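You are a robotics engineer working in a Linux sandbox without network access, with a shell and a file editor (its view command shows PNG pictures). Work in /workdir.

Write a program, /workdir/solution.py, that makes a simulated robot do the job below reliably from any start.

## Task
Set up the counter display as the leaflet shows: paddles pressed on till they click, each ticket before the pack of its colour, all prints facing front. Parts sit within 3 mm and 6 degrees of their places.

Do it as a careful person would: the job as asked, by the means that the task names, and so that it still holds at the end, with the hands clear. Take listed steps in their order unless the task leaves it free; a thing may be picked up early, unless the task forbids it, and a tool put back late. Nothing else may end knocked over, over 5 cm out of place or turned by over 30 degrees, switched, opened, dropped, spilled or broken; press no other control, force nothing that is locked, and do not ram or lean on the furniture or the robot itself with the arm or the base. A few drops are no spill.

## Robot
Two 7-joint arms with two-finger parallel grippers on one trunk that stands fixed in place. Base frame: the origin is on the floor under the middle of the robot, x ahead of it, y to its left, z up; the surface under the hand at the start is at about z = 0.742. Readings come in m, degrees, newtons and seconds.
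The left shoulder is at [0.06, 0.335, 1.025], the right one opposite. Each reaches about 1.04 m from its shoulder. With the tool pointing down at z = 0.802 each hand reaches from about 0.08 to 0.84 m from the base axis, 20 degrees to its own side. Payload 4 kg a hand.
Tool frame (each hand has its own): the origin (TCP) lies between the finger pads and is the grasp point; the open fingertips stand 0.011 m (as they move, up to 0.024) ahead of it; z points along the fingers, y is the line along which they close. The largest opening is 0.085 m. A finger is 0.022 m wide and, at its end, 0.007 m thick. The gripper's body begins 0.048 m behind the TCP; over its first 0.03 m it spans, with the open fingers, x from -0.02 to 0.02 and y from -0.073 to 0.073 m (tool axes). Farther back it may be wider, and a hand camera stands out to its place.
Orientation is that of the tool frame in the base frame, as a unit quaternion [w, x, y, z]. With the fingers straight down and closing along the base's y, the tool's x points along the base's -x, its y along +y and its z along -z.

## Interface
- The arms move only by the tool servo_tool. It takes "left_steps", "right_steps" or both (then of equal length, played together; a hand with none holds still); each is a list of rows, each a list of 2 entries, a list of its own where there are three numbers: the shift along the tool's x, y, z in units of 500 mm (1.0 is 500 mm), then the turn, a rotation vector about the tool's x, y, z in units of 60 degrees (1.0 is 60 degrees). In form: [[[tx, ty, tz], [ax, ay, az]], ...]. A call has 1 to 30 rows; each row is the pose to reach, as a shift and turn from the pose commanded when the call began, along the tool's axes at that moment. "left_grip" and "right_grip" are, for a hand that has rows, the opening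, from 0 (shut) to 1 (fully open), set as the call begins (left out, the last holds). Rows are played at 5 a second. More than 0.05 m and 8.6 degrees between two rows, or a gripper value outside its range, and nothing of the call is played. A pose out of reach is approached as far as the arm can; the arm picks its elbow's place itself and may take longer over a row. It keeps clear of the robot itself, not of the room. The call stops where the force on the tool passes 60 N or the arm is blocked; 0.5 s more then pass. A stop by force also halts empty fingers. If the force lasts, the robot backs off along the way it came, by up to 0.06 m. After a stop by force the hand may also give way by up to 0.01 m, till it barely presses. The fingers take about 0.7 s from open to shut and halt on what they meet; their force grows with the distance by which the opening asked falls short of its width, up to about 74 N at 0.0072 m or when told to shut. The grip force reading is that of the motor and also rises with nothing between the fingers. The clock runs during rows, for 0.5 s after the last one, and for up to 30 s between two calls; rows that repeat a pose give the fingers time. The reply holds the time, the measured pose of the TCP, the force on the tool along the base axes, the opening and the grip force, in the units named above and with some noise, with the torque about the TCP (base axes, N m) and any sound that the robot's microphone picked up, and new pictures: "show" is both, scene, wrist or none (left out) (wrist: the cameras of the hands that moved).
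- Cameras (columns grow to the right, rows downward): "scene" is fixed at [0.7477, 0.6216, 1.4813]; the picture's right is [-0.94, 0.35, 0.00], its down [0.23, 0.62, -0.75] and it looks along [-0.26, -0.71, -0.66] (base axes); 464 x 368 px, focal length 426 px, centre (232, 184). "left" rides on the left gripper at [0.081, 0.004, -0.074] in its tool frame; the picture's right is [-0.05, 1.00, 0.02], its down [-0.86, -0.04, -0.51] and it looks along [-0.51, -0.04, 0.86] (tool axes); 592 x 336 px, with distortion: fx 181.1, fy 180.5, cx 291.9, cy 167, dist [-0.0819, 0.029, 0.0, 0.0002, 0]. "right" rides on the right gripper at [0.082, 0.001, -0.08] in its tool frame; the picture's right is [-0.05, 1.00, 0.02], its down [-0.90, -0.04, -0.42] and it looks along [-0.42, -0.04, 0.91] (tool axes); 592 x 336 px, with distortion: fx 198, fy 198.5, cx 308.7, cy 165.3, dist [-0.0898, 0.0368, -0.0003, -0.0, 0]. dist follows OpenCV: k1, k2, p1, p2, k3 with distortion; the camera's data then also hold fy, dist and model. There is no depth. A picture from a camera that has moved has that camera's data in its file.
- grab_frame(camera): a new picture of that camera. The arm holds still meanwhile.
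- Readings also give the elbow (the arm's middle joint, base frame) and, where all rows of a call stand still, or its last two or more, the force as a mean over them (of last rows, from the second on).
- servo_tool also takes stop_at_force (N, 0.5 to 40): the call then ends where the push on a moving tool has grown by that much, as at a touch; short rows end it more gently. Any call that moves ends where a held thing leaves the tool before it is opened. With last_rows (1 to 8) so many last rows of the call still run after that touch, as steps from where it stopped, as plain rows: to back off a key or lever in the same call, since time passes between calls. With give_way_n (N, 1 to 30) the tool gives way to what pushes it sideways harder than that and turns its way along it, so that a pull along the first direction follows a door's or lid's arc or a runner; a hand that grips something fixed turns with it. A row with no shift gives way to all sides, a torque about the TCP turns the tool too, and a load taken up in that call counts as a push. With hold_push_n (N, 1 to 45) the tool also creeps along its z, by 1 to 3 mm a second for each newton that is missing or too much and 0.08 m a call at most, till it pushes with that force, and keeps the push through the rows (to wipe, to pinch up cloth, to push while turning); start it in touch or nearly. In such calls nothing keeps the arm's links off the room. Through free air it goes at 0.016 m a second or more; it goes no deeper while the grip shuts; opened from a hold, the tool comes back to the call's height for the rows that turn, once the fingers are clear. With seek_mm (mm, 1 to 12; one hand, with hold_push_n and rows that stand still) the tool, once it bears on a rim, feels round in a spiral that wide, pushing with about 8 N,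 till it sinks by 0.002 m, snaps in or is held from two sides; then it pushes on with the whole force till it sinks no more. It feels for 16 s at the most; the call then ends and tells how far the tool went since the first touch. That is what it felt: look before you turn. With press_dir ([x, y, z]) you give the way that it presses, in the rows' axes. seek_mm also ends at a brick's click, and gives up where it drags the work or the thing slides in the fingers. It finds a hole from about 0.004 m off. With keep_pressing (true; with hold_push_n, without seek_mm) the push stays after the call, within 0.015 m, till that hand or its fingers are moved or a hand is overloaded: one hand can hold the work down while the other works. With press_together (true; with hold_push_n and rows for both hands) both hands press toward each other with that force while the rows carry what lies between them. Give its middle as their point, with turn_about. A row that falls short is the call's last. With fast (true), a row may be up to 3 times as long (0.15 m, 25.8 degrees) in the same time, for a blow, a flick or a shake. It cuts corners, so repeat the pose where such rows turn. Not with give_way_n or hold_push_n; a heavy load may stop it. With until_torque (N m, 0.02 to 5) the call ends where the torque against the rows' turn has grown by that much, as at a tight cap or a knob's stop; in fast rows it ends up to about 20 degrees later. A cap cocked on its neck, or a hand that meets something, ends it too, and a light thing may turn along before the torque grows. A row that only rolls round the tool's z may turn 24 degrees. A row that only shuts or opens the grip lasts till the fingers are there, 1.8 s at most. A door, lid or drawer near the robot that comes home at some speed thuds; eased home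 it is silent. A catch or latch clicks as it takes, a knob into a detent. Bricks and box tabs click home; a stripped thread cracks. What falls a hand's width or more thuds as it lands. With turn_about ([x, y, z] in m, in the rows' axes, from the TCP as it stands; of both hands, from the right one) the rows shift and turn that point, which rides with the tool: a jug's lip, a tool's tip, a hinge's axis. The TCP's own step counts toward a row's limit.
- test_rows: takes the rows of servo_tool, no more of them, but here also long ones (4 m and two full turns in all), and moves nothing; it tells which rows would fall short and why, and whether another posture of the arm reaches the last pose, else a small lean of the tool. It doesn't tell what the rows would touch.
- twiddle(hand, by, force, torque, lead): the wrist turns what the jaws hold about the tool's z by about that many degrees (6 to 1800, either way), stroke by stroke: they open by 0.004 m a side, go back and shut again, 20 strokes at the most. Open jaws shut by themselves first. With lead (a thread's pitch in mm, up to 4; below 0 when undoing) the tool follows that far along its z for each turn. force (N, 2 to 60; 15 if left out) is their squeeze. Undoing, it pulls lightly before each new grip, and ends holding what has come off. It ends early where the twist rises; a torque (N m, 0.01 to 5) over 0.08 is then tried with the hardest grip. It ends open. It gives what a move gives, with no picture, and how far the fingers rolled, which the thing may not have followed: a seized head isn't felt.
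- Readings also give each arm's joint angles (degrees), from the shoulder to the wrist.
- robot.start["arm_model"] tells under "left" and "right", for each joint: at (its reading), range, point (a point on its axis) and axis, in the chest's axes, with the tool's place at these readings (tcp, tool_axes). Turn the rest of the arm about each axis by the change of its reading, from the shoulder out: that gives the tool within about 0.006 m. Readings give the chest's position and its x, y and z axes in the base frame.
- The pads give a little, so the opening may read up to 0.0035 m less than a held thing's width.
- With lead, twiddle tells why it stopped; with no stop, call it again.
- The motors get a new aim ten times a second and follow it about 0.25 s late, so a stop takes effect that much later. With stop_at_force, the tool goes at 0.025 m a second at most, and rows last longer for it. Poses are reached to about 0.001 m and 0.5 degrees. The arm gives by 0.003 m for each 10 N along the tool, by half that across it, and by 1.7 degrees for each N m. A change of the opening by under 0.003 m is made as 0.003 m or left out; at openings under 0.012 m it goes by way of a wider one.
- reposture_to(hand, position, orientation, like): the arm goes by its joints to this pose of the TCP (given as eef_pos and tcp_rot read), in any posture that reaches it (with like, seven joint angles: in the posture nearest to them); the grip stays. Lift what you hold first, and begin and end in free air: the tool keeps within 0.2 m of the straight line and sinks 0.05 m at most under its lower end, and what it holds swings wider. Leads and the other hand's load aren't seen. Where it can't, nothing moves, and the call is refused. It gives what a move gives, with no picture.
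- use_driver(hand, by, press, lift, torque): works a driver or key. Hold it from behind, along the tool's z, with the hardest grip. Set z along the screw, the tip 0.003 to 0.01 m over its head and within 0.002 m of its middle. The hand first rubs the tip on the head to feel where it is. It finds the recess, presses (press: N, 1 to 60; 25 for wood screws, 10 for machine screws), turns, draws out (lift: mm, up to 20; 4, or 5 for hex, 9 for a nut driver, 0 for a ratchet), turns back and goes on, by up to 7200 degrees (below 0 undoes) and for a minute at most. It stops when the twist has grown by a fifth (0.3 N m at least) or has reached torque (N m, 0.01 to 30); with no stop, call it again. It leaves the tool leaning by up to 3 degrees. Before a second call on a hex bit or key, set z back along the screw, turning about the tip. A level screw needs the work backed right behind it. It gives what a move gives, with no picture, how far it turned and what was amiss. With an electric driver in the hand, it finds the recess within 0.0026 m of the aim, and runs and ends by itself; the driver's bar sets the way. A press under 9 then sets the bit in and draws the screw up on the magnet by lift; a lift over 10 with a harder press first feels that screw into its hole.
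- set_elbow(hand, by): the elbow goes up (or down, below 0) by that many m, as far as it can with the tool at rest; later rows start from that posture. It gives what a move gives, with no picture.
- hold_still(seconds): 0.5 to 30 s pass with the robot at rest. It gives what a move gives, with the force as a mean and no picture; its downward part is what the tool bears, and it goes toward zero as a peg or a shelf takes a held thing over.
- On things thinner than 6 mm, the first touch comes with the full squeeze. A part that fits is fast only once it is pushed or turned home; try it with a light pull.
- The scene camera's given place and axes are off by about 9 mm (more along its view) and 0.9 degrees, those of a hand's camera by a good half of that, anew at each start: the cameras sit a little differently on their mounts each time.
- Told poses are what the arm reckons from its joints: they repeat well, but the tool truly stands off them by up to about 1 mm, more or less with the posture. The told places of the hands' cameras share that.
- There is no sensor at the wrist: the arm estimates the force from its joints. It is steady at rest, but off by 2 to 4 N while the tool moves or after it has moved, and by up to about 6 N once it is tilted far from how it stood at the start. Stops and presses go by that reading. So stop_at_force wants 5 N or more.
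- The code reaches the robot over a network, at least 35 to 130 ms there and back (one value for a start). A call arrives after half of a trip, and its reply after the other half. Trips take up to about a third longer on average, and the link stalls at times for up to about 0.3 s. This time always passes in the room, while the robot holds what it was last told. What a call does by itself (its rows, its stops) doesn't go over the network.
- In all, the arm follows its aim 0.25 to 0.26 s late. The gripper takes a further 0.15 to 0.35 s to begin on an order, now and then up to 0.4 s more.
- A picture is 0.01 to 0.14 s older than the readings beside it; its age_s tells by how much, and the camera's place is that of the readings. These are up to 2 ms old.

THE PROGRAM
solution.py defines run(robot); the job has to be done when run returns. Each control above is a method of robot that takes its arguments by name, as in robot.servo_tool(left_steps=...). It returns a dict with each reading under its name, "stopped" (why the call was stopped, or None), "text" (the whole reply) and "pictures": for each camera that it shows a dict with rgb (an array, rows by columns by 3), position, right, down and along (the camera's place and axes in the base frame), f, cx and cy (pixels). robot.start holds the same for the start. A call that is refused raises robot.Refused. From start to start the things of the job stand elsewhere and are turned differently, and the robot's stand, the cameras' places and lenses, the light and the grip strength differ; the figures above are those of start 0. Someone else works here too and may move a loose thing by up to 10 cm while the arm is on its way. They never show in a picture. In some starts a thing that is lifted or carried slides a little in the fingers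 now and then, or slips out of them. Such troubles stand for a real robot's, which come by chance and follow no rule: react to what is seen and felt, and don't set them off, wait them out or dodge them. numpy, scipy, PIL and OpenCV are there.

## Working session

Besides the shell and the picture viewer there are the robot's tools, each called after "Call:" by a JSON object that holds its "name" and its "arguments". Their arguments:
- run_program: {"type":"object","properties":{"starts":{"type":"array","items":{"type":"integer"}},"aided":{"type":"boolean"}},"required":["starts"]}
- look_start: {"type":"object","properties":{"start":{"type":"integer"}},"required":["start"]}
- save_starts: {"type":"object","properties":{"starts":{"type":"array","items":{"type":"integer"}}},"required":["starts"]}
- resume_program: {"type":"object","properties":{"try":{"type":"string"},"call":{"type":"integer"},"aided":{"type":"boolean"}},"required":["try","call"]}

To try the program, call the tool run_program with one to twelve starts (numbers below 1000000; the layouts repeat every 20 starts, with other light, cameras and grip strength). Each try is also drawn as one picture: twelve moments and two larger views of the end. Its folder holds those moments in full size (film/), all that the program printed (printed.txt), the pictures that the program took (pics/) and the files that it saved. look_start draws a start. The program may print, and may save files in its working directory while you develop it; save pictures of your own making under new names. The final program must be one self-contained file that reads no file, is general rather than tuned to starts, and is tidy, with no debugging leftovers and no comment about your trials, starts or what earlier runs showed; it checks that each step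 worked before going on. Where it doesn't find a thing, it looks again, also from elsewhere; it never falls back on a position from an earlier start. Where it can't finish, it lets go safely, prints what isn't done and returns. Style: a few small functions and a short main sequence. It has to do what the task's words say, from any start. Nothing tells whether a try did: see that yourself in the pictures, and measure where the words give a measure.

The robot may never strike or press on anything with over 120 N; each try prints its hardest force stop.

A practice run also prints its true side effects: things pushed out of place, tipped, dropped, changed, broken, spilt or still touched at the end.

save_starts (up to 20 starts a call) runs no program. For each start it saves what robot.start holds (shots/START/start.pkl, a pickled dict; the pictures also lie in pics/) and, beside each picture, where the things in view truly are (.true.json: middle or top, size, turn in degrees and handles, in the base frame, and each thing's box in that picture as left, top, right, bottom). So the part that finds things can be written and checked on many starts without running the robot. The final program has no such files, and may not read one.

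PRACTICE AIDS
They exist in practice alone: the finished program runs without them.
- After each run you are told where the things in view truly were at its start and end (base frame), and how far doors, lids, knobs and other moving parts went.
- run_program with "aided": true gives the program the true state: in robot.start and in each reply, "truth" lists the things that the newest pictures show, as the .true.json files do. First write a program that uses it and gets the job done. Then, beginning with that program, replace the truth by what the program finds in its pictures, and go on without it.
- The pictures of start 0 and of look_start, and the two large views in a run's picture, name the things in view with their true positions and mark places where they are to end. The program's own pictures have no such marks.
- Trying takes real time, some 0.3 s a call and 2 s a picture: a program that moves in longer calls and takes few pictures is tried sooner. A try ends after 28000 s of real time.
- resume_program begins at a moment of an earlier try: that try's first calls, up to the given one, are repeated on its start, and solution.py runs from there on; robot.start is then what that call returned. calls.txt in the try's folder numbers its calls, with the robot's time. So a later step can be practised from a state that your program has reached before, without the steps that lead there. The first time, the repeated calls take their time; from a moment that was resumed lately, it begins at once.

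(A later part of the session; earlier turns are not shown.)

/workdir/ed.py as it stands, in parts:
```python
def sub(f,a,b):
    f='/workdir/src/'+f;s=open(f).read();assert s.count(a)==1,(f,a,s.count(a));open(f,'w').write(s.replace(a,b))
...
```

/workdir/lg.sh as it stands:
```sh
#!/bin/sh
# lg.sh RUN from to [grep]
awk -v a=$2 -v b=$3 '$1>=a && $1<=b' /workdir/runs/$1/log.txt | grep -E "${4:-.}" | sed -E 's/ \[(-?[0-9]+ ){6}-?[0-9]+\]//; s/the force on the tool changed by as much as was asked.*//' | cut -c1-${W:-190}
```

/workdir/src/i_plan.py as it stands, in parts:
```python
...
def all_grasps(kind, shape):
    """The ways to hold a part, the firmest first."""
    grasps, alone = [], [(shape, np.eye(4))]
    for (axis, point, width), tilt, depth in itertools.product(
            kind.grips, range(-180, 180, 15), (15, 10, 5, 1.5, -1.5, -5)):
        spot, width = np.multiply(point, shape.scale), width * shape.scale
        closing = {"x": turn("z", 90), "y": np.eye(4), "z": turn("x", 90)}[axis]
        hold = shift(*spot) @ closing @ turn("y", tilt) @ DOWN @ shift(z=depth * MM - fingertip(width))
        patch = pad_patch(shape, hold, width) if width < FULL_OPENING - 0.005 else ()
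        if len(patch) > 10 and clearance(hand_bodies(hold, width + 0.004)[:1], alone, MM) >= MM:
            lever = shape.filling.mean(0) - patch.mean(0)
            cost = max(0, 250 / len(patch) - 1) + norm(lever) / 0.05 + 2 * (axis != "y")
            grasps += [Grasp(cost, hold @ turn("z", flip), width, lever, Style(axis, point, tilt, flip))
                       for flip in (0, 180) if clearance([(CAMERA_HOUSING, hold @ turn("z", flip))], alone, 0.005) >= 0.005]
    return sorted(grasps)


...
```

```bash
cd /workdir && PYTHONPATH=/workdir python - <<'E'
from ed import *
sub('i_plan.py','cost = max(0, 250 / len(patch) - 1) + norm','cost = max(0, 250 / len(patch) - 1) * (1 + 2 * kind.is_soft) + norm')
E
./mk.sh; cp -r src src_v6; (python mock.py 13 > /tmp/m12.txt 2>&1 &  python mock.py 17 'divider:90:0:30:-40:-170:-11.5' > /tmp/m19.txt 2>&1; wait); cat /tmp/m12.txt /tmp/m19.txt; grep -h -E "PLAN.*pack|TROUBLE|REPOST" /tmp/mock13/log.txt /tmp/mock17/log.txt | cut -c1-230
```

```text
The display is set up.
sim 830 s, cpu 133 s hits 15
blue tick [ 80 -92  -1] -0; cell pack [-80 -37  -1] 0; divider [-112    5   -1] 90; divider [-48   5  -1] 90; divider [48  5 -1] 90; divider [112   5  -1] 90; front fen [  0 -65  -1] -0; green tic [  0 -92  -2] -0; header si [ 0 87 -1] -0; night bul [ 80 -23  -1] -0; orange ti [-80 -92  -1] -0; paddle [ 0 -4 -1] -0; paddle [-80 -24  -1] 0; paddle [80  4 -1] 0; tea light [  0 -27  -1] -0
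Setback: the divider is not in the hand
The display is set up.
sim 916 s, cpu 177 s hits 13
blue tick [ 80 -92  -1] -0; cell pack [-80 -37  -1] -0; divider [-112    5   -1] 90; divider [112   5  -1] 90; divider [48  5 -1] 90; divider [-48   5  -1] 90; front fen [  0 -66  -1] -180; green tic [  0 -92  -1] -0; header si [ 0 87 -1] 0; night bul [ 80 -23  -1] 0; orange ti [-80 -92  -1] -0; paddle [ 0 -4 -1] -0; paddle [80  4 -1] 0; paddle [-80 -24  -1] 0; tea light [  0 -27  -1] -0
370 ==== PLAN orange pack 1.0 | r ('y', (0, 0, 68), 0, 0) [-0. 0. 78.7] [38.9 38.9]
404 ==== PLAN green pack -13.6 | r ('y', (0, 0, 51.0), 0, 0) [-0. 0. 76.2] [57.8 57.8]
434 ==== PLAN blue pack 0.7 | r ('y', (0, 0, 71), 0, 0) [-0. 0. 79.1] [65.4 65.4]
4 REPOSTURE left [-60.1 27.1 -89.8 91.9 27. 88.3 149.2] [-63.6 28.3 -37.5 79.5 17.2 77.9 -64.1]
98 TROUBLE the divider is not in the hand
442 ==== PLAN orange pack 3.3 | r ('x', (0, 0, 53.0), 0, 0) [-0. -0. 72.8] [72.5 72.5]
472 ==== PLAN green pack 1.6 | r ('y', (0, 0, 51.0), 0, 180) [-0. 0. 76.6] [58.2 58.2]
502 ==== PLAN blue pack 0.7 | r ('y', (0, 0, 71), 0, 0) [-0. 0. 79.6] [65.8 65.8]
```

Call:
{"name": "run_program", "arguments": {"starts": [112,113,114,115,116,117,118,119,125,129,130,127]}}

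```text
start 112: the program ran to its end; ended at 1125 s after 647 calls; force stops 0; side effects: none; picture: runs/017_start112/film.png
truly, at the start (base frame, m): divider middle [0.463, 0.45, 0.774], turned -83.0 degrees; divider middle [0.477, 0.412, 0.774], turned 104.0 degrees; divider middle [0.488, 0.369, 0.774], turned -85.0 degrees; divider middle [0.486, 0.333, 0.774], turned -80.0 degrees; cell pack middle [0.594, -0.257, 0.786], turned 157.0 degrees; orange ticket middle [0.534, -0.15, 0.768], turned 79.0 degrees; tea light pack middle [0.595, -0.176, 0.785], turned -119.0 degrees; green ticket middle [0.499, -0.326, 0.768], turned 92.0 degrees; night bulb pack middle [0.619, -0.343, 0.788], turned 32.0 degrees; blue ticket middle [0.505, -0.258, 0.768], turned 91.0 degrees; front fence middle [0.626, 0.387, 0.764], turned 98.0 degrees; header sign middle [0.714, -0.252, 0.825], turned -94.0 degrees; paddle middle [0.444, 0.258, 0.771], turned 116.0 degrees; paddle middle [0.498, 0.302, 0.771], turned 112.0 degrees; paddle middle [0.574, 0.285, 0.771], turned -151.0 degrees; divider board middle [0.531, 0.374, 0.748], turned -82.0 degrees
truly, at the end (base frame, m): divider middle [0.578, -0.042, 0.778], turned -96.0 degrees; divider middle [0.584, 0.019, 0.778], turned -95.0 degrees; divider middle [0.592, 0.111, 0.778], turned -96.0 degrees; divider middle [0.598, 0.171, 0.778], turned -96.0 degrees; cell pack middle [0.556, 0.144, 0.79], turned -96.0 degrees; orange ticket middle [0.504, 0.15, 0.772], turned -95.0 degrees; tea light pack middle [0.558, 0.068, 0.788], turned -96.0 degrees; green ticket middle [0.497, 0.074, 0.772], turned -96.0 degrees; night bulb pack middle [0.555, -0.008, 0.792], turned -95.0 degrees; blue ticket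 middle [0.489, -0.003, 0.772], turned -96.0 degrees; front fence middle [0.521, 0.071, 0.768], turned -96.0 degrees; header sign middle [0.667, 0.057, 0.828], turned -95.0 degrees; divider board middle [0.531, 0.374, 0.748], turned -82.0 degrees
Setback: the green ticket is not in the hand
The display is set up.

start 113: the program ran to its end; ended at 1020 s after 563 calls; force stops 0; side effects: none; picture: runs/017_start113/film.png
truly, at the start (base frame, m): divider middle [0.459, 0.352, 0.78], turned 111.0 degrees; divider middle [0.473, 0.315, 0.78], turned -69.0 degrees; divider middle [0.487, 0.278, 0.78], turned -69.0 degrees; divider middle [0.501, 0.241, 0.78], turned -69.0 degrees; cell pack middle [0.655, -0.318, 0.792], turned 86.0 degrees; orange ticket middle [0.585, -0.4, 0.774], turned 73.0 degrees; tea light pack middle [0.666, -0.236, 0.79], turned -107.0 degrees; green ticket middle [0.564, -0.244, 0.774], turned 98.0 degrees; night bulb pack middle [0.662, -0.413, 0.794], turned 51.0 degrees; blue ticket middle [0.591, -0.313, 0.774], turned 98.0 degrees; front fence middle [0.627, 0.309, 0.771], turned 111.0 degrees; header sign middle [0.772, -0.324, 0.83], turned -92.0 degrees; paddle middle [0.472, 0.173, 0.777], turned 102.0 degrees; paddle middle [0.537, 0.171, 0.777], turned -87.0 degrees; paddle middle [0.569, 0.212, 0.777], turned 92.0 degrees; divider board middle [0.539, 0.276, 0.755], turned -69.0 degrees
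truly, at the end (base frame, m): divider middle [0.587, 0.093, 0.784], turned -77.0 degrees; divider middle [0.601, 0.034, 0.784], turned -77.0 degrees; divider middle [0.622, -0.054, 0.784], turned -77.0 degrees; divider middle [0.635, -0.113, 0.784], turned -77.0 degrees; cell pack middle [0.556, 0.055, 0.796], turned -76.0 degrees; orange ticket middle [0.505, 0.043, 0.778], turned -77.0 degrees; tea light pack middle [0.582, -0.017, 0.794], turned -77.0 degrees; green ticket middle [0.501, -0.147, 0.767], turned -76.0 degrees; night bulb pack middle [0.603, -0.089, 0.798], turned -77.0 degrees; blue ticket middle [0.591, -0.313, 0.774], turned 98.0 degrees; front fence middle [0.547, -0.025, 0.774], turned -77.0 degrees; header sign middle [0.772, -0.324, 0.83], turned -92.0 degrees
Setback: the right hand has no free way
Setback: there is no way to grasp the green ticket
Setback: there is no way to grasp the green ticket
Setback: there is no way to grasp the green ticket
Setback: there is no way to grasp the green ticket
Setback: there is no way to grasp the green ticket
Not done: green ticket, blue ticket, sign

start 114: the program crashed; ended at 1369 s after 708 calls; force stops 1, the hardest at 62 N; side effects: display base is still touched; picture: runs/017_start114/film.png
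truly, at the start (base frame, m): divider middle [0.481, 0.176, 0.782], turned 81.0 degrees; divider middle [0.481, 0.096, 0.782], turned 65.0 degrees; divider middle [0.469, 0.065, 0.782], turned 80.0 degrees; divider middle [0.452, 0.041, 0.782], turned 77.0 degrees; cell pack middle [0.447, -0.531, 0.795], turned -96.0 degrees; orange ticket middle [0.33, -0.613, 0.777], turned -94.0 degrees; tea light pack middle [0.41, -0.444, 0.793], turned 23.0 degrees; green ticket middle [0.34, -0.459, 0.777], turned 86.0 degrees; night bulb pack middle [0.404, -0.638, 0.796], turned -90.0 degrees; blue ticket middle [0.357, -0.517, 0.777], turned 90.0 degrees; front fence middle [0.597, 0.029, 0.773], turned 77.0 degrees; header sign middle [0.535, -0.549, 0.834], turned -94.0 degrees; paddle middle [0.368, -0.006, 0.77], turned 169.0 degrees; paddle middle [0.46, -0.022, 0.779], turned -37.0 degrees; paddle middle [0.519, -0.037, 0.779], turned 147.0 degrees; goods board middle [0.436, -0.543, 0.765], turned -94.0 degrees
truly, at the end (base frame, m): divider middle [0.147, -0.079, 0.782], turned -125.0 degrees; divider middle [0.181, -0.026, 0.79], turned -124.0 degrees; divider middle [0.235, 0.046, 0.784], turned -125.0 degrees; divider middle [0.273, 0.099, 0.784], turned -125.0 degrees; cell pack middle [0.222, 0.097, 0.795], turned -124.0 degrees; orange ticket middle [0.177, 0.127, 0.776], turned -125.0 degrees; tea light pack middle [0.184, 0.027, 0.793], turned -126.0 degrees; green ticket middle [0.582, -0.348, 0.769], turned -103.0 degrees; night bulb pack middle [0.143, -0.039, 0.795], turned -124.0 degrees; blue ticket middle [0.401, -0.113, 0.773], turned -98.0 degrees; front fence middle [0.154, 0.049, 0.771], turned -125.0 degrees; header sign middle [0.272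, -0.064, 0.902], turned 78.0 degrees; paddle middle [0.176, -0.061, 0.779], turned -125.0 degrees; goods board middle [0.339, -0.078, 0.805], turned 78.0 degrees; display leaflet middle [0.84, -0.134, 0.88], turned -120.0 degrees; display base middle [0.206, 0.012, 0.764], turned -125.0 degrees
Setback: the paddle is not where it was
Setback: the left hand was held up
Traceback (most recent call last):
  File "solution.py", line 1822, in run
    attempt(carry_on, bench, 6)
    ~~~~~~~^^^^^^^^^^^^^^^^^^^^
  File "solution.py", line 1800, in attempt
    step(bench)
    ~~~~^^^^^^^
  File "solution.py", line 1792, in carry_on
    fill(bench, seat)
    ~~~~^^^^^^^^^^^^^
  File "solution.py", line 1762, in fill
    part, grasps, goal = plan(bench, parts, seat)
                         ~~~~^^^^^^^^^^^^^^^^^^^^
  File "solution.py", line 1443, in plan
    urgency = {part: 7 * (part.place[2, 2] < 0.9) + 15 * (clearance([(part.shape, part.place)], bench.bodies()[:1]) < 0.02)
                          ~~~~~~~~~~^^^^^^
TypeError: 'NoneType' object is not subscriptable

start 115: the program ran to its end; ended at 1170 s after 650 calls; force stops 0; side effects: none; picture: runs/017_start115/film.png
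truly, at the start (base frame, m): divider middle [0.519, 0.277, 0.765], turned 116.0 degrees; divider middle [0.534, 0.238, 0.765], turned 110.0 degrees; divider middle [0.543, 0.214, 0.765], turned 112.0 degrees; divider middle [0.557, 0.161, 0.765], turned 107.0 degrees; cell pack middle [0.66, -0.392, 0.777], turned 180.0 degrees; orange ticket middle [0.589, -0.515, 0.759], turned 114.0 degrees; tea light pack middle [0.64, -0.332, 0.775], turned -22.0 degrees; green ticket middle [0.545, -0.394, 0.759], turned 109.0 degrees; night bulb pack middle [0.684, -0.508, 0.779], turned -15.0 degrees; blue ticket middle [0.563, -0.451, 0.759], turned 101.0 degrees; front fence middle [0.685, 0.248, 0.755], turned 112.0 degrees; header sign middle [0.763, -0.363, 0.816], turned -66.0 degrees; paddle middle [0.523, 0.1, 0.762], turned -153.0 degrees; paddle middle [0.574, 0.111, 0.762], turned -149.0 degrees; paddle middle [0.65, 0.138, 0.752], turned 95.0 degrees; divider board middle [0.595, 0.213, 0.739], turned -68.0 degrees
truly, at the end (base frame, m): divider middle [0.643, -0.133, 0.769], turned -62.0 degrees; divider middle [0.6, -0.051, 0.769], turned -62.0 degrees; divider middle [0.572, 0.004, 0.769], turned -62.0 degrees; divider middle [0.672, -0.187, 0.769], turned -62.0 degrees; cell pack middle [0.551, -0.041, 0.781], turned -63.0 degrees; orange ticket middle [0.503, -0.066, 0.763], turned -63.0 degrees; tea light pack middle [0.595, -0.105, 0.779], turned -63.0 degrees; green ticket middle [0.539, -0.134, 0.763], turned -63.0 degrees; night bulb pack middle [0.633, -0.173, 0.783], turned -63.0 degrees; blue ticket middle [0.574, -0.202, 0.763], turned -63.0 degrees; front fence middle [0.561, -0.123, 0.759], turned 117.0 degrees; header sign middle [0.692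, -0.055, 0.82], turned -62.0 degrees; paddle middle [0.626, -0.089, 0.766], turned -63.0 degrees; paddle middle [0.573, -0.03, 0.766], turned -63.0 degrees; paddle middle [0.668, -0.154, 0.766], turned -63.0 degrees; goods board middle [0.672, -0.403, 0.747], turned -66.0 degrees
Setback: the paddle is not in the hand
The display is set up.

start 116: the program ran to its end; ended at 1145 s after 630 calls; force stops 0; side effects: none; picture: runs/017_start116/film.png
truly, at the start (base frame, m): divider middle [0.374, 0.374, 0.781], turned 103.0 degrees; divider middle [0.379, 0.321, 0.781], turned 104.0 degrees; divider middle [0.381, 0.294, 0.781], turned 101.0 degrees; divider middle [0.398, 0.241, 0.781], turned 104.0 degrees; cell pack middle [0.582, -0.3, 0.794], turned -15.0 degrees; orange ticket middle [0.52, -0.401, 0.775], turned 83.0 degrees; tea light pack middle [0.561, -0.219, 0.792], turned -3.0 degrees; green ticket middle [0.467, -0.249, 0.775], turned 98.0 degrees; night bulb pack middle [0.609, -0.414, 0.796], turned -48.0 degrees; blue ticket middle [0.51, -0.336, 0.775], turned 103.0 degrees; front fence middle [0.517, 0.296, 0.771], turned 103.0 degrees; header sign middle [0.695, -0.304, 0.833], turned -82.0 degrees; paddle middle [0.376, 0.148, 0.778], turned 107.0 degrees; paddle middle [0.438, 0.183, 0.778], turned 102.0 degrees; paddle middle [0.474, 0.21, 0.769], turned -176.0 degrees; divider board middle [0.441, 0.273, 0.755], turned -76.0 degrees
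truly, at the end (base frame, m): divider middle [0.527, -0.057, 0.785], turned -74.0 degrees; divider middle [0.5, 0.033, 0.785], turned -73.0 degrees; divider middle [0.483, 0.093, 0.785], turned -74.0 degrees; divider middle [0.545, -0.117, 0.785], turned -73.0 degrees; cell pack middle [0.453, 0.053, 0.798], turned -74.0 degrees; orange ticket middle [0.401, 0.036, 0.779], turned -73.0 degrees; tea light pack middle [0.484, -0.02, 0.796], turned -73.0 degrees; green ticket middle [0.423, -0.039, 0.779], turned -74.0 degrees; night bulb pack middle [0.51, -0.095, 0.799], turned -74.0 degrees; blue ticket middle [0.445, -0.115, 0.779], turned -73.0 degrees; front fence middle [0.448, -0.032, 0.775], turned -74.0 degrees; header sign middle [0.592, 0.011, 0.837], turned -74.0 degrees
The display is set up.

start 117: the program ran to its end; ended at 1167 s after 645 calls; force stops 0; side effects: none; picture: runs/017_start117/film.png
truly, at the start (base frame, m): divider middle [0.492, 0.411, 0.784], turned 92.0 degrees; divider middle [0.494, 0.384, 0.784], turned 88.0 degrees; divider middle [0.49, 0.359, 0.784], turned 83.0 degrees; divider middle [0.492, 0.304, 0.784], turned 88.0 degrees; cell pack middle [0.569, -0.307, 0.796], turned 172.0 degrees; orange ticket middle [0.468, -0.298, 0.778], turned -81.0 degrees; tea light pack middle [0.568, -0.219, 0.794], turned 180.0 degrees; green ticket middle [0.483, -0.357, 0.778], turned 80.0 degrees; night bulb pack middle [0.575, -0.367, 0.798], turned -62.0 degrees; blue ticket middle [0.468, -0.236, 0.778], turned -67.0 degrees; front fence middle [0.636, 0.32, 0.774], turned 88.0 degrees; header sign middle [0.685, -0.268, 0.834], turned -83.0 degrees; paddle middle [0.46, 0.235, 0.771], turned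 177.0 degrees; paddle middle [0.504, 0.259, 0.781], turned 65.0 degrees; paddle middle [0.569, 0.266, 0.781], turned -103.0 degrees; divider board middle [0.54, 0.323, 0.758], turned -92.0 degrees
truly, at the end (base frame, m): divider middle [0.566, 0.058, 0.788], turned -81.0 degrees; divider middle [0.582, -0.033, 0.788], turned -81.0 degrees; divider middle [0.557, 0.118, 0.788], turned -81.0 degrees; divider middle [0.591, -0.093, 0.788], turned -81.0 degrees; cell pack middle [0.522, 0.082, 0.8], turned -81.0 degrees; orange ticket middle [0.471, 0.074, 0.782], turned -81.0 degrees; tea light pack middle [0.543, 0.008, 0.798], turned -80.0 degrees; green ticket middle [0.483, -0.002, 0.782], turned -81.0 degrees; night bulb pack middle [0.56, -0.068, 0.801], turned -81.0 degrees; blue ticket middle [0.495, -0.078, 0.782], turned -81.0 degrees; front fence middle [0.508, 0.002, 0.778], turned -81.0 degrees; header sign middle [0.652, 0.025, 0.838], turned -81.0 degrees; divider board middle [0.54, 0.323, 0.758], turned -92.0 degrees
Setback: the orange ticket is not in the hand
The display is set up.

start 118: the program ran to its end; ended at 1292 s after 712 calls; force stops 0; side effects: none; picture: runs/017_start118/film.png
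truly, at the start (base frame, m): divider middle [0.528, 0.289, 0.77], turned 80.0 degrees; divider middle [0.523, 0.26, 0.77], turned 78.0 degrees; divider middle [0.507, 0.24, 0.77], turned 84.0 degrees; divider middle [0.507, 0.18, 0.77], turned 78.0 degrees; cell pack middle [0.396, -0.407, 0.783], turned 83.0 degrees; orange ticket middle [0.316, -0.421, 0.765], turned -88.0 degrees; tea light pack middle [0.437, -0.309, 0.781], turned 141.0 degrees; green ticket middle [0.334, -0.474, 0.765], turned 76.0 degrees; night bulb pack middle [0.421, -0.481, 0.785], turned 133.0 degrees; blue ticket middle [0.319, -0.319, 0.765], turned -85.0 degrees; front fence middle [0.654, 0.171, 0.761], turned 78.0 degrees; header sign middle [0.53, -0.412, 0.822], turned -93.0 degrees; paddle middle [0.452, 0.142, 0.768], turned 88.0 degrees; paddle middle [0.499, 0.122, 0.768], turned 85.0 degrees; paddle middle [0.586, 0.109, 0.758], turned -144.0 degrees; divider board middle [0.558, 0.19, 0.744], turned -102.0 degrees
truly, at the end (base frame, m): divider middle [0.506, -0.143, 0.774], turned -98.0 degrees; divider middle [0.529, 0.01, 0.774], turned -98.0 degrees; divider middle [0.52, -0.051, 0.774], turned -98.0 degrees; divider middle [0.498, -0.205, 0.774], turned -98.0 degrees; cell pack middle [0.484, -0.013, 0.787], turned -98.0 degrees; orange ticket middle [0.432, -0.007, 0.768], turned -98.0 degrees; tea light pack middle [0.483, -0.093, 0.785], turned -98.0 degrees; green ticket middle [0.421, -0.084, 0.768], turned -98.0 degrees; night bulb pack middle [0.476, -0.17, 0.788], turned -98.0 degrees; blue ticket middle [0.409, -0.161, 0.768], turned -99.0 degrees; front fence middle [0.445, -0.088, 0.765], turned 82.0 degrees; header sign middle [0.593, -0.109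, 0.826], turned -98.0 degrees; goods board middle [0.428, -0.406, 0.753], turned -93.0 degrees; teal t-shirt middle [0.765, -0.651, 0.763], its own corners (two of the hem, then the upper outer ends) [[0.822, -0.684, 0.737], [0.815, -0.592, 0.737], [0.792, -0.558, 0.736], [0.788, -0.741, 0.736]], the middle of its top edge [0.673, -0.606, 0.737], 20% lying open
Setback: the paddle is not in the hand
Setback: the paddle is not in the hand
The display is set up.

start 119: the program ran to its end; ended at 1085 s after 598 calls; force stops 0; side effects: none; picture: runs/017_start119/film.png
truly, at the start (base frame, m): divider middle [0.534, 0.18, 0.778], turned 78.0 degrees; divider middle [0.527, 0.142, 0.778], turned 78.0 degrees; divider middle [0.519, 0.104, 0.778], turned 78.0 degrees; divider middle [0.511, 0.081, 0.778], turned 84.0 degrees; cell pack middle [0.417, -0.525, 0.79], turned -107.0 degrees; orange ticket middle [0.364, -0.406, 0.772], turned -112.0 degrees; tea light pack middle [0.448, -0.434, 0.788], turned 145.0 degrees; green ticket middle [0.345, -0.482, 0.772], turned -125.0 degrees; night bulb pack middle [0.362, -0.579, 0.791], turned -37.0 degrees; blue ticket middle [0.293, -0.521, 0.772], turned 68.0 degrees; front fence middle [0.651, 0.057, 0.769], turned 78.0 degrees; header sign middle [0.509, -0.576, 0.827], turned -123.0 degrees; paddle middle [0.447, 0.022, 0.775], turned 98.0 degrees; paddle middle [0.503, -0.008, 0.775], turned 120.0 degrees; paddle middle [0.577, 0.009, 0.775], turned 147.0 degrees; goods board middle [0.425, -0.523, 0.761], turned -123.0 degrees
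truly, at the end (base frame, m): divider middle [0.475, -0.268, 0.781], turned -118.0 degrees; divider middle [0.447, -0.32, 0.781], turned -118.0 degrees; divider middle [0.545, -0.138, 0.781], turned -118.0 degrees; divider middle [0.518, -0.19, 0.781], turned -118.0 degrees; cell pack middle [0.498, -0.145, 0.794], turned -118.0 degrees; orange ticket middle [0.452, -0.121, 0.776], turned -118.0 degrees; tea light pack middle [0.47, -0.215, 0.792], turned -119.0 degrees; green ticket middle [0.417, -0.187, 0.776], turned -118.0 degrees; night bulb pack middle [0.439, -0.282, 0.795], turned -118.0 degrees; blue ticket middle [0.382, -0.253, 0.776], turned -117.0 degrees; front fence middle [0.439, -0.199, 0.772], turned -118.0 degrees; header sign middle [0.561, -0.264, 0.831], turned -118.0 degrees; paddle middle [0.472, -0.301, 0.779], turned -119.0 degrees; paddle middle [0.501, -0.232, 0.779], turned -118.0 degrees; goods board middle [0.425, -0.523, 0.761], turned -123.0 degrees; teal t-shirt middle [0.78, -0.768, 0.772], its own corners (two of the hem, then the upper outer ends) [[0.837, -0.8, 0.746], [0.829, -0.709, 0.746], [0.806, -0.675, 0.745], [0.804, -0.858, 0.745]], the middle of its top edge [0.688, -0.725, 0.746], 20% lying open
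The display is set up.

start 125: the program ran to its end; ended at 935 s after 571 calls; force stops 0; side effects: none; picture: runs/017_start125/film.png
truly, at the start (base frame, m): divider middle [0.5, 0.331, 0.766], turned 88.0 degrees; divider middle [0.499, 0.291, 0.766], turned 88.0 degrees; divider middle [0.499, 0.261, 0.766], turned 88.0 degrees; divider middle [0.504, 0.19, 0.766], turned 79.0 degrees; cell pack middle [0.436, -0.402, 0.778], turned 70.0 degrees; orange ticket middle [0.326, -0.471, 0.76], turned 94.0 degrees; tea light pack middle [0.463, -0.316, 0.776], turned -75.0 degrees; green ticket middle [0.359, -0.296, 0.76], turned 81.0 degrees; night bulb pack middle [0.411, -0.482, 0.779], turned 87.0 degrees; blue ticket middle [0.351, -0.356, 0.76], turned 83.0 degrees; front fence middle [0.639, 0.226, 0.756], turned 88.0 degrees; header sign middle [0.555, -0.41, 0.816], turned -101.0 degrees; paddle middle [0.456, 0.162, 0.763], turned -82.0 degrees; paddle middle [0.524, 0.134, 0.763], turned -92.0 degrees; paddle middle [0.581, 0.144, 0.763], turned 41.0 degrees; divider board middle [0.544, 0.229, 0.74], turned -92.0 degrees
truly, at the end (base frame, m): divider middle [0.48, -0.096, 0.769], turned -152.0 degrees; divider middle [0.614, -0.024, 0.769], turned -152.0 degrees; divider middle [0.56, -0.053, 0.769], turned -152.0 degrees; divider middle [0.426, -0.125, 0.769], turned -152.0 degrees; cell pack middle [0.568, -0.003, 0.782], turned -152.0 degrees; orange ticket middle [0.543, 0.042, 0.764], turned -152.0 degrees; tea light pack middle [0.505, -0.047, 0.78], turned -152.0 degrees; green ticket middle [0.477, 0.006, 0.764], turned -152.0 degrees; night bulb pack middle [0.441, -0.087, 0.783], turned -152.0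 degrees; blue ticket middle [0.41, -0.03, 0.764], turned -151.0 degrees; front fence middle [0.488, -0.016, 0.76], turned 28.0 degrees; header sign middle [0.557, -0.144, 0.82], turned -152.0 degrees; paddle middle [0.522, -0.079, 0.767], turned -152.0 degrees; paddle middle [0.459, -0.122, 0.767], turned -152.0 degrees; paddle middle [0.58, -0.027, 0.767], turned -152.0 degrees; goods board middle [0.457, -0.392, 0.748], turned -101.0 degrees
The display is set up.

start 129: the program ran to its end; ended at 317 s after 147 calls; force stops 0; side effects: none; picture: runs/017_start129/film.png
truly, at the start (base frame, m): divider middle [0.527, 0.346, 0.778], turned 63.0 degrees; divider middle [0.507, 0.289, 0.778], turned 62.0 degrees; divider middle [0.492, 0.277, 0.778], turned 63.0 degrees; divider middle [0.468, 0.264, 0.778], turned 56.0 degrees; cell pack middle [0.396, -0.358, 0.79], turned -180.0 degrees; orange ticket middle [0.337, -0.48, 0.772], turned 107.0 degrees; tea light pack middle [0.377, -0.273, 0.788], turned 18.0 degrees; green ticket middle [0.356, -0.391, 0.772], turned 106.0 degrees; night bulb pack middle [0.449, -0.442, 0.791], turned 65.0 degrees; blue ticket middle [0.305, -0.34, 0.772], turned 109.0 degrees; front fence middle [0.607, 0.197, 0.769], turned 63.0 degrees; header sign middle [0.522, -0.349, 0.827], turned -77.0 degrees; paddle middle [0.396, 0.199, 0.775], turned 156.0 degrees; paddle middle [0.459, 0.203, 0.775], turned -135.0 degrees; paddle middle [0.516, 0.162, 0.775], turned 121.0 degrees; divider board middle [0.525, 0.238, 0.753], turned -117.0 degrees
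truly, at the end (base frame, m): divider middle [0.479, -0.169, 0.782], turned -98.0 degrees; divider middle [0.507, 0.289, 0.778], turned 62.0 degrees; divider middle [0.494, 0.28, 0.778], turned 63.0 degrees; divider middle [0.481, 0.27, 0.774], turned 67.0 degrees; cell pack middle [0.396, -0.358, 0.79], turned -180.0 degrees; orange ticket middle [0.337, -0.48, 0.772], turned 107.0 degrees; tea light pack middle [0.377, -0.273, 0.788], turned 18.0 degrees; green ticket middle [0.356, -0.391, 0.772], turned 106.0 degrees; night bulb pack middle [0.449, -0.442, 0.791], turned 65.0 degrees; blue ticket middle [0.305, -0.34, 0.772], turned 109.0 degrees; front fence middle [0.607, 0.197, 0.769], turned 63.0 degrees; header sign middle [0.522, -0.349, 0.827], turned -77.0 degrees; paddle middle [0.396, 0.199, 0.775], turned 156.0 degrees; paddle middle [0.459, 0.203, 0.775], turned -135.0 degrees; paddle middle [0.516, 0.162, 0.775], turned 121.0 degrees; goods board middle [0.427, -0.371, 0.761], turned -77.0 degrees
Setback: the divider is not in the hand
Setback: there is no way to grasp the divider
Setback: there is no way to grasp the divider
Setback: there is no way to grasp the divider
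Setback: there is no way to grasp the divider
Setback: there is no way to grasp the divider
Not done: divider, divider, divider, paddle, paddle, paddle, fence, orange pack, green pack, blue pack, orange ticket, green ticket, blue ticket, sign

start 130: the program ran to its end; ended at 1225 s after 672 calls; force stops 0; side effects: none; picture: runs/017_start130/film.png
truly, at the start (base frame, m): divider middle [0.618, 0.252, 0.766], turned 103.0 degrees; divider middle [0.624, 0.231, 0.766], turned 99.0 degrees; divider middle [0.634, 0.192, 0.766], turned 109.0 degrees; divider middle [0.642, 0.124, 0.766], turned 100.0 degrees; cell pack middle [0.645, -0.435, 0.778], turned 29.0 degrees; orange ticket middle [0.538, -0.472, 0.76], turned 64.0 degrees; tea light pack middle [0.652, -0.379, 0.776], turned 36.0 degrees; green ticket middle [0.598, -0.363, 0.76], turned 78.0 degrees; night bulb pack middle [0.606, -0.529, 0.779], turned -31.0 degrees; blue ticket middle [0.549, -0.413, 0.76], turned -103.0 degrees; front fence middle [0.777, 0.188, 0.756], turned 103.0 degrees; header sign middle [0.753, -0.48, 0.815], turned -107.0 degrees; paddle middle [0.617, 0.045, 0.754], turned -114.0 degrees; paddle middle [0.673, 0.078, 0.763], turned -66.0 degrees; paddle middle [0.741, 0.075, 0.763], turned 141.0 degrees; goods board middle [0.659, -0.452, 0.749], turned -107.0 degrees
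truly, at the end (base frame, m): divider middle [0.661, -0.019, 0.769], turned -78.0 degrees; divider middle [0.674, -0.077, 0.769], turned -78.0 degrees; divider middle [0.694, -0.165, 0.769], turned -78.0 degrees; divider middle [0.706, -0.223, 0.769], turned -78.0 degrees; cell pack middle [0.63, -0.056, 0.782], turned -77.0 degrees; orange ticket middle [0.58, -0.067, 0.764], turned -78.0 degrees; tea light pack middle [0.655, -0.127, 0.78], turned -77.0 degrees; green ticket middle [0.596, -0.14, 0.764], turned -77.0 degrees; night bulb pack middle [0.675, -0.199, 0.783], turned -78.0 degrees; blue ticket middle [0.613, -0.213, 0.764], turned -78.0 degrees; front fence middle [0.62, -0.135, 0.76], turned 102.0 degrees; header sign middle [0.759, -0.105, 0.819], turned -78.0 degrees; paddle middle [0.689, -0.12, 0.767], turned -77.0 degrees; paddle middle [0.655, -0.051, 0.767], turned -78.0 degrees; goods board middle [0.659, -0.452, 0.749], turned -107.0 degrees
The display is set up.

start 127: the program ran to its end; ended at 1596 s after 814 calls; force stops 0; side effects: display paddle1 on the floor; display paddle3 on the floor; picture: runs/017_start127/film.png
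truly, at the start (base frame, m): divider middle [0.59, 0.391, 0.778], turned 99.0 degrees; divider middle [0.607, 0.337, 0.778], turned 102.0 degrees; divider middle [0.624, 0.285, 0.778], turned 100.0 degrees; divider middle [0.637, 0.239, 0.778], turned 111.0 degrees; cell pack middle [0.719, -0.347, 0.79], turned 145.0 degrees; orange ticket middle [0.631, -0.282, 0.773], turned 95.0 degrees; tea light pack middle [0.704, -0.274, 0.788], turned -36.0 degrees; green ticket middle [0.653, -0.342, 0.773], turned 105.0 degrees; night bulb pack middle [0.746, -0.441, 0.792], turned -148.0 degrees; blue ticket middle [0.669, -0.446, 0.773], turned 110.0 degrees; front fence middle [0.755, 0.308, 0.769], turned 102.0 degrees; header sign middle [0.829, -0.321, 0.827], turned -77.0 degrees; paddle middle [0.597, 0.183, 0.766], turned 85.0 degrees; paddle middle [0.647, 0.156, 0.766], turned -89.0 degrees; paddle middle [0.687, 0.222, 0.775], turned -165.0 degrees; divider board middle [0.664, 0.289, 0.753], turned -78.0 degrees
truly, at the end (base frame, m): divider middle [0.698, -0.05, 0.782], turned -67.0 degrees; divider middle [0.663, 0.031, 0.782], turned -67.0 degrees; divider middle [0.72, -0.105, 0.782], turned -67.0 degrees; divider middle [0.639, 0.086, 0.782], turned -67.0 degrees; cell pack middle [0.719, -0.347, 0.79], turned 145.0 degrees; orange ticket middle [0.631, -0.282, 0.773], turned 95.0 degrees; tea light pack middle [0.704, -0.274, 0.788], turned -36.0 degrees; green ticket middle [0.653, -0.342, 0.773], turned 105.0 degrees; night bulb pack middle [0.746, -0.441, 0.792], turned -148.0 degrees; blue ticket middle [0.669, -0.446, 0.773], turned 110.0 degrees; front fence middle [0.755, 0.308, 0.769], turned 102.0 degrees; header sign middle [0.829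, -0.321, 0.827], turned -77.0 degrees; paddle middle [0.408, -0.175, 0.01], turned 165.0 degrees; paddle middle [0.647, 0.157, 0.766], turned -24.0 degrees; paddle middle [0.302, -0.212, 0.02], turned -93.0 degrees
Setback: the paddle is not in the hand
Setback: the paddle is not where it was
Setback: the paddle is not in the hand
Setback: the fingers did not get hold of the paddle
Setback: the fingers did not get hold of the paddle
Setback: the paddle is not where it was
Not done: paddle, paddle, paddle, fence, orange pack, green pack, blue pack, orange ticket, green ticket, blue ticket, sign
```

```bash
cd /workdir; grep -n -E "TROUBLE|REPOST|force on the tool passed|blocked" runs/017_start114/log.txt | cut -c1-200; W=260 ./lg.sh 017_start114 520 640 | grep -v -E "register|base 0" | sed -E 's/ gap [0-9.]+ [0-9.]+//' | head -70
```

```text
72:80 REPOSTURE right [-11.7 14.4 -15.1 98.6 9.1 32.6 171.7] [-50.7 31.6 -80.1 99.1 57.7 50.4 132.5]
455:325 TROUBLE the paddle is not where it was
838:603 REPOSTURE left [51.3 31.5 -41.3 83.2 41.5 70.7 94.2] [54.7 29.9 -36.6 82. 38.7 70.8 96.1]
841:607 l 2 t 1106.7 [274.6 -171.2 952. ] e [1.9 -5.2 12.3] 2.9 F [1.7 0.6 2.1] gap 85.0 1.8 [56 36 -35 84 42 66 94] stops so far: 1, the hardest at 62 N | stopped in row 2 (left hand): the force on t
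842:607 TROUBLE the left hand was held up
843:608 l 20 t 1109.4 [329.1 -35.8 982.8] e [-31.8 -315.3 -7. ] 89.9 F [3.9 -0.6 2.9] gap 84.9 0.2 [37 14 -26 109 22 42 52] stops so far: 2, the hardest at 62 N | stopped in row 10 (left hand): the ar
845:609 REPOSTURE left [35.6 10.1 -27.3 104.7 17.7 48.8 56. ] [-63.3 27.9 -38. 80.2 17.2 77.7 -65.1]
850:614 REPOSTURE right [-11.5 23.6 -61.8 90.8 27.6 93.3 30.9] [7.5 33.6 0. 60.5 14. 91.4 68.6]
861:625 REPOSTURE right [-29.8 16.3 -31.2 98.7 10.8 52.5 175.2] [-57. 31.7 -80.1 99.5 40.3 63.9 147.6]
953:676 REPOSTURE right [-48.2 15.1 -47.6 103.3 13.1 51.6 176.2] [-67. 36.8 -93.9 104.6 46.5 68.6 142.6]
520 VERIFY 0.85 1.00 [0.2 -0.1 0.4] [0.3 -0. 0.4] at [444.9 -232.2 795.8] -104
520 prints [61.2 11.3]
520 ==== PLAN blue pack 1.3 | r ('y', (0, 0, 71), 0, 0) [-0. 0. 80.3] [66.3 66.3]
521 l 20 t 945.0 [390.4 257.1 972.6] e [0.7 -0.5 2.2] 0.3 F [-0.3 -0.8 1.5]
522 l 17 t 949.4 [428.7 639.7 1021.4] e [-1.3 -0.3 1.4] 0.3 F [0.1 1.4 0.3]
523 l 2 t 950.5 [429.8 640. 1019.9] e [-0.2 0. -0.1] 0.3 F [0.1 -0.4 -1.5]
524 r 1 t 951.8 [447.1 -232.9 891.4] e [0. 0. -0.2] 0.0 F [1.2 -0.7 -1.4]
525 r 20 t 956.5 [413.7 -556.6 889.8] e [1.1 -0.3 -0.2] 0.4 F [0.8 2. -0.8]
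526 r 5 t 958.1 [403.7 -637.3 890.7] e [-0.2 -0.2 1. ] 0.2 F [-0.1 1.7 -0.7]
527 r 2 t 959.2 [404.2 -636.7 889.4] e [0.3 0.4 -0.3] 0.3 F [-0.3 1.2 -0.3]
528 pregrasp 0.91 [0.1 0.1 -0.4] [-0.1 -0.1 0. ] at [404.5 -637.3 795. ] -90
529 r 2 t 960.4 [404. -636.6 873.5] e [-0.3 0.5 -0.8] 0.3 F [-0.7 1.9 -0.5]
530 r 9 t 962.9 [404.5 -637.4 834.4] e [0.1 -0.2 0.1] 0.4 F [0. 1.4 -0.2]
531 r 1 t 964.2 [404.5 -637.4 834.7] e [0. 0. 0.3] 0.0 F [-0.1 1.5 -0.1]
532 r 5 t 965.9 [404.7 -637.8 864.7] e [0.2 -0.4 0. ] 0.0 F [0.1 -0.2 -3.3]
533 r 5 t 967.5 [403.9 -637.4 943.7] e [-0.8 0.4 0.2] 0.3 F [0.4 1.6 -1.6]
534 r 8 t 969.8 [431.7 -307.9 943.6] e [1.2 0.2 0.1] 0.2 F [0.2 0. -0.9]
535 r 3 t 971.0 [430.9 -308.5 920.9] e [0.4 -0.4 0.3] 0.3 F [-0.6 2. -0.2]
535 watch 3.58 [-77.6 -212.1 102.1]
536 l 20 t 976.9 [381.3 180.3 958.5] e [-0.7 0.3 -0.4] 0.1 F [1.5 1.9 -0.5]
537 l 18 t 981.3 [336.7 -233.9 904.3] e [-2.2 0.1 0.4] 0.3 F [0.7 1.1 -1.3]
538 l 2 t 983.1 [338.5 -234.1 904.7] e [-0.4 -0.1 0.8] 0.2 F [0.3 1.9 -0.6]
540 held 0.89 like 1.00 slid [0.5 -0.1] -0.1 at [430.9 -308.3 881.7] -104 19
540 off 28.7
541 r 4 t 986.0 [429.6 -308.3 892.5] e [-0.5 -0.2 -0. ] 0.2 F [-0.5 1.8 -0.4]
543 held 0.86 like 1.00 slid [0.2 -0.5] -0.1 at [430.4 -308.2 853.4] -103 19
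543 off 0.5
544 r 2 t 988.5 [429.8 -308.4 892.7] e [-0.1 -0.2 0.3] 0.3 F [-0.5 1.8 -0.4]
545 r 24 t 994.0 [430.5 -308.3 838.6] e [0.7 0.1 1.1] 0.2 F [0.3 -0.2 3.9]
547 held 0.76 like 1.00 slid [-0. 0.3] 0.4 at [430.6 -308. 799.4] -103 19
547 DOWN [-0.2 0.1 0.2] [0.5 0.4 0.4]
548 r 1 t 996.6 [430.4 -308.1 837.5] e [-0.1 0.2 -1.1] 0.0 F [0.2 0.7 1.2]
549 r 6 t 998.5 [430. -307.9 892.3] e [0.1 0.1 -0.2] 0.3 F [-0.9 1.9 -2.5]
551 VERIFY 0.90 1.00 [-0.5 0.4 0.1] [0.1 0.3 0.2] at [430.5 -308.1 799.2] -104
551 prints [72.1 0.2 -4.6 2.6]
551 ==== PLAN orange ticket 4.5 | r ('y', (0, 0, 35), 0, 0) [-0. 0. 56.6] [23.1 12.1]
552 l 20 t 1005.1 [385.4 226.7 963.8] e [-1.3 0.7 -1.6] 0.7 F [1.6 -0.8 -0.2]
553 l 18 t 1009.4 [432. 639.3 1022.9] e [2. -0.7 2.9] 0.6 F [1. -0.5 -0.6]
554 l 2 t 1010.5 [429.9 639.4 1019.8] e [-0.1 -0.6 -0.2] 0.5 F [2.4 0.9 -0.2]
555 r 1 t 1011.9 [430. -308. 892.1] e [0. -0.1 -0.2] 0.0 F [-0.7 2. -2.3]
556 r 8 t 1014.3 [329.4 -613.1 887.2] e [-1.2 -0.2 -0.2] 0.5 F [0.2 3.3 -1.4]
557 r 3 t 1015.6 [330.5 -612.5 866.3] e [-0.1 0.4 -0.1] 0.3 F [-0.6 1.5 -0.7]
558 pregrasp 0.79 [-0.6 -0. -0. ] [-0.1 -0. -0.1] at [330.6 -612.3 776. ] -94
559 r 2 t 1016.9 [330.8 -612.5 851.2] e [0. -0.2 -0.2] 0.3 F [-0.2 1.9 0.3]
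560 r 9 t 1019.3 [331.2 -612.7 811.2] e [0.5 -0.4 -0.2] 0.5 F [-0.2 1.5 0.4]
561 r 1 t 1020.8 [331.2 -612.7 811.2] e [0. 0. 0.] 0.0 F [-0.2 1.5 0.4]
562 r 5 t 1022.5 [331. -612.6 841.6] e [-0.2 0.1 0.4] 0.0 F [0.5 1. -1.2]
563 r 4 t 1024.1 [330.8 -612.8 891.1] e [-0.2 -0.2 0.1] 0.0 F [0.9 2. -2.6]
564 r 12 t 1027.2 [402.2 -142.1 891.6] e [-0.2 0.4 0.8] 0.1 F [-0.2 0.8 -1.5]
565 r 3 t 1028.5 [401.9 -142.4 860.5] e [-0.5 0.1 0.2] 0.1 F [0.4 1.7 -0.5]
565 watch 4.90 [35.1 -217.6 211.2]
566 l 20 t 1033.9 [357.6 308.4 985.4] e [0.1 -0.5 1.8] 0.2 F [2. 1.1 0.7]
567 l 17 t 1038.3 [280.6 -121.7 947.8] e [-0.9 -0.1 0.3] 0.2 F [-0.7 1.3 -0.7]
568 l 2 t 1039.4 [281.4 -121.1 940.2] e [-0.1 0.5 0.5] 0.2 F [-1. 1.5 1.5]
570 held 0.86 like 1.00 slid [-0.1 -1. ] 0.2 at [402.4 -142.7 825.7] -103 19
570 off 28.9
571 r 4 t 1042.2 [402.2 -141.9 831.8] e [0.4 0. 0.1] 0.2 F [0.7 1.9 -0.8]
573 held 0.87 like 1.00 slid [0.4 0.4] -0.4 at [402. -141.9 796.9] -103 19
573 off 0.9
574 r 2 t 1044.4 [402.6 -143.2 831.9] e [-0.1 -0.5 0.1] 0.5 F [0.5 2.4 -0.9]
575 r 9 t 1046.9 [402.8 -143.3 815.2] e [0.2 -0.1 1.8] 0.3 F [-0.5 2.1 4.6]
577 held 0.81 like 1.00 slid [0.1 0.4] -0.6 at [402.2 -143.2 780.2] -103 19
577 DOWN [0.7 0.1 0.7] [1. 0.2 1. ]
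578 r 1 t 1049.9 [402.8 -143.3 813. ] e [0. 0. -2.2] 0.0 F [-0.1 2.3 0.5]
579 r 6 t 1051.8 [402.3 -142.5 868.5] e [-0.4 0.6 0.5] 0.0 F [-0.1 0.7 -1.1]
581 VERIFY 0.87 1.00 [0.5 0.8 0. ] [-0.1 -0.2 -0.2] at [402.4 -142.5 779.4] -104
581 prints [62.7 0. ]
581 ==== PLAN green ticket 5.7 | r ('y', (0, 0, 35), -15, 0) [-5.9 0. 55.8] [23.1 9.1]
582 l 20 t 1058.6 [306.4 269.1 979.6] e [-0.1 0.9 -0.5] 0.4 F [-0.4 0. -0.5]
583 l 17 t 1062.6 [430.3 639.4 1021.6] e [0.3 -0.6 1.6] 0.3 F [-0.1 -1.5 -0.5]
```

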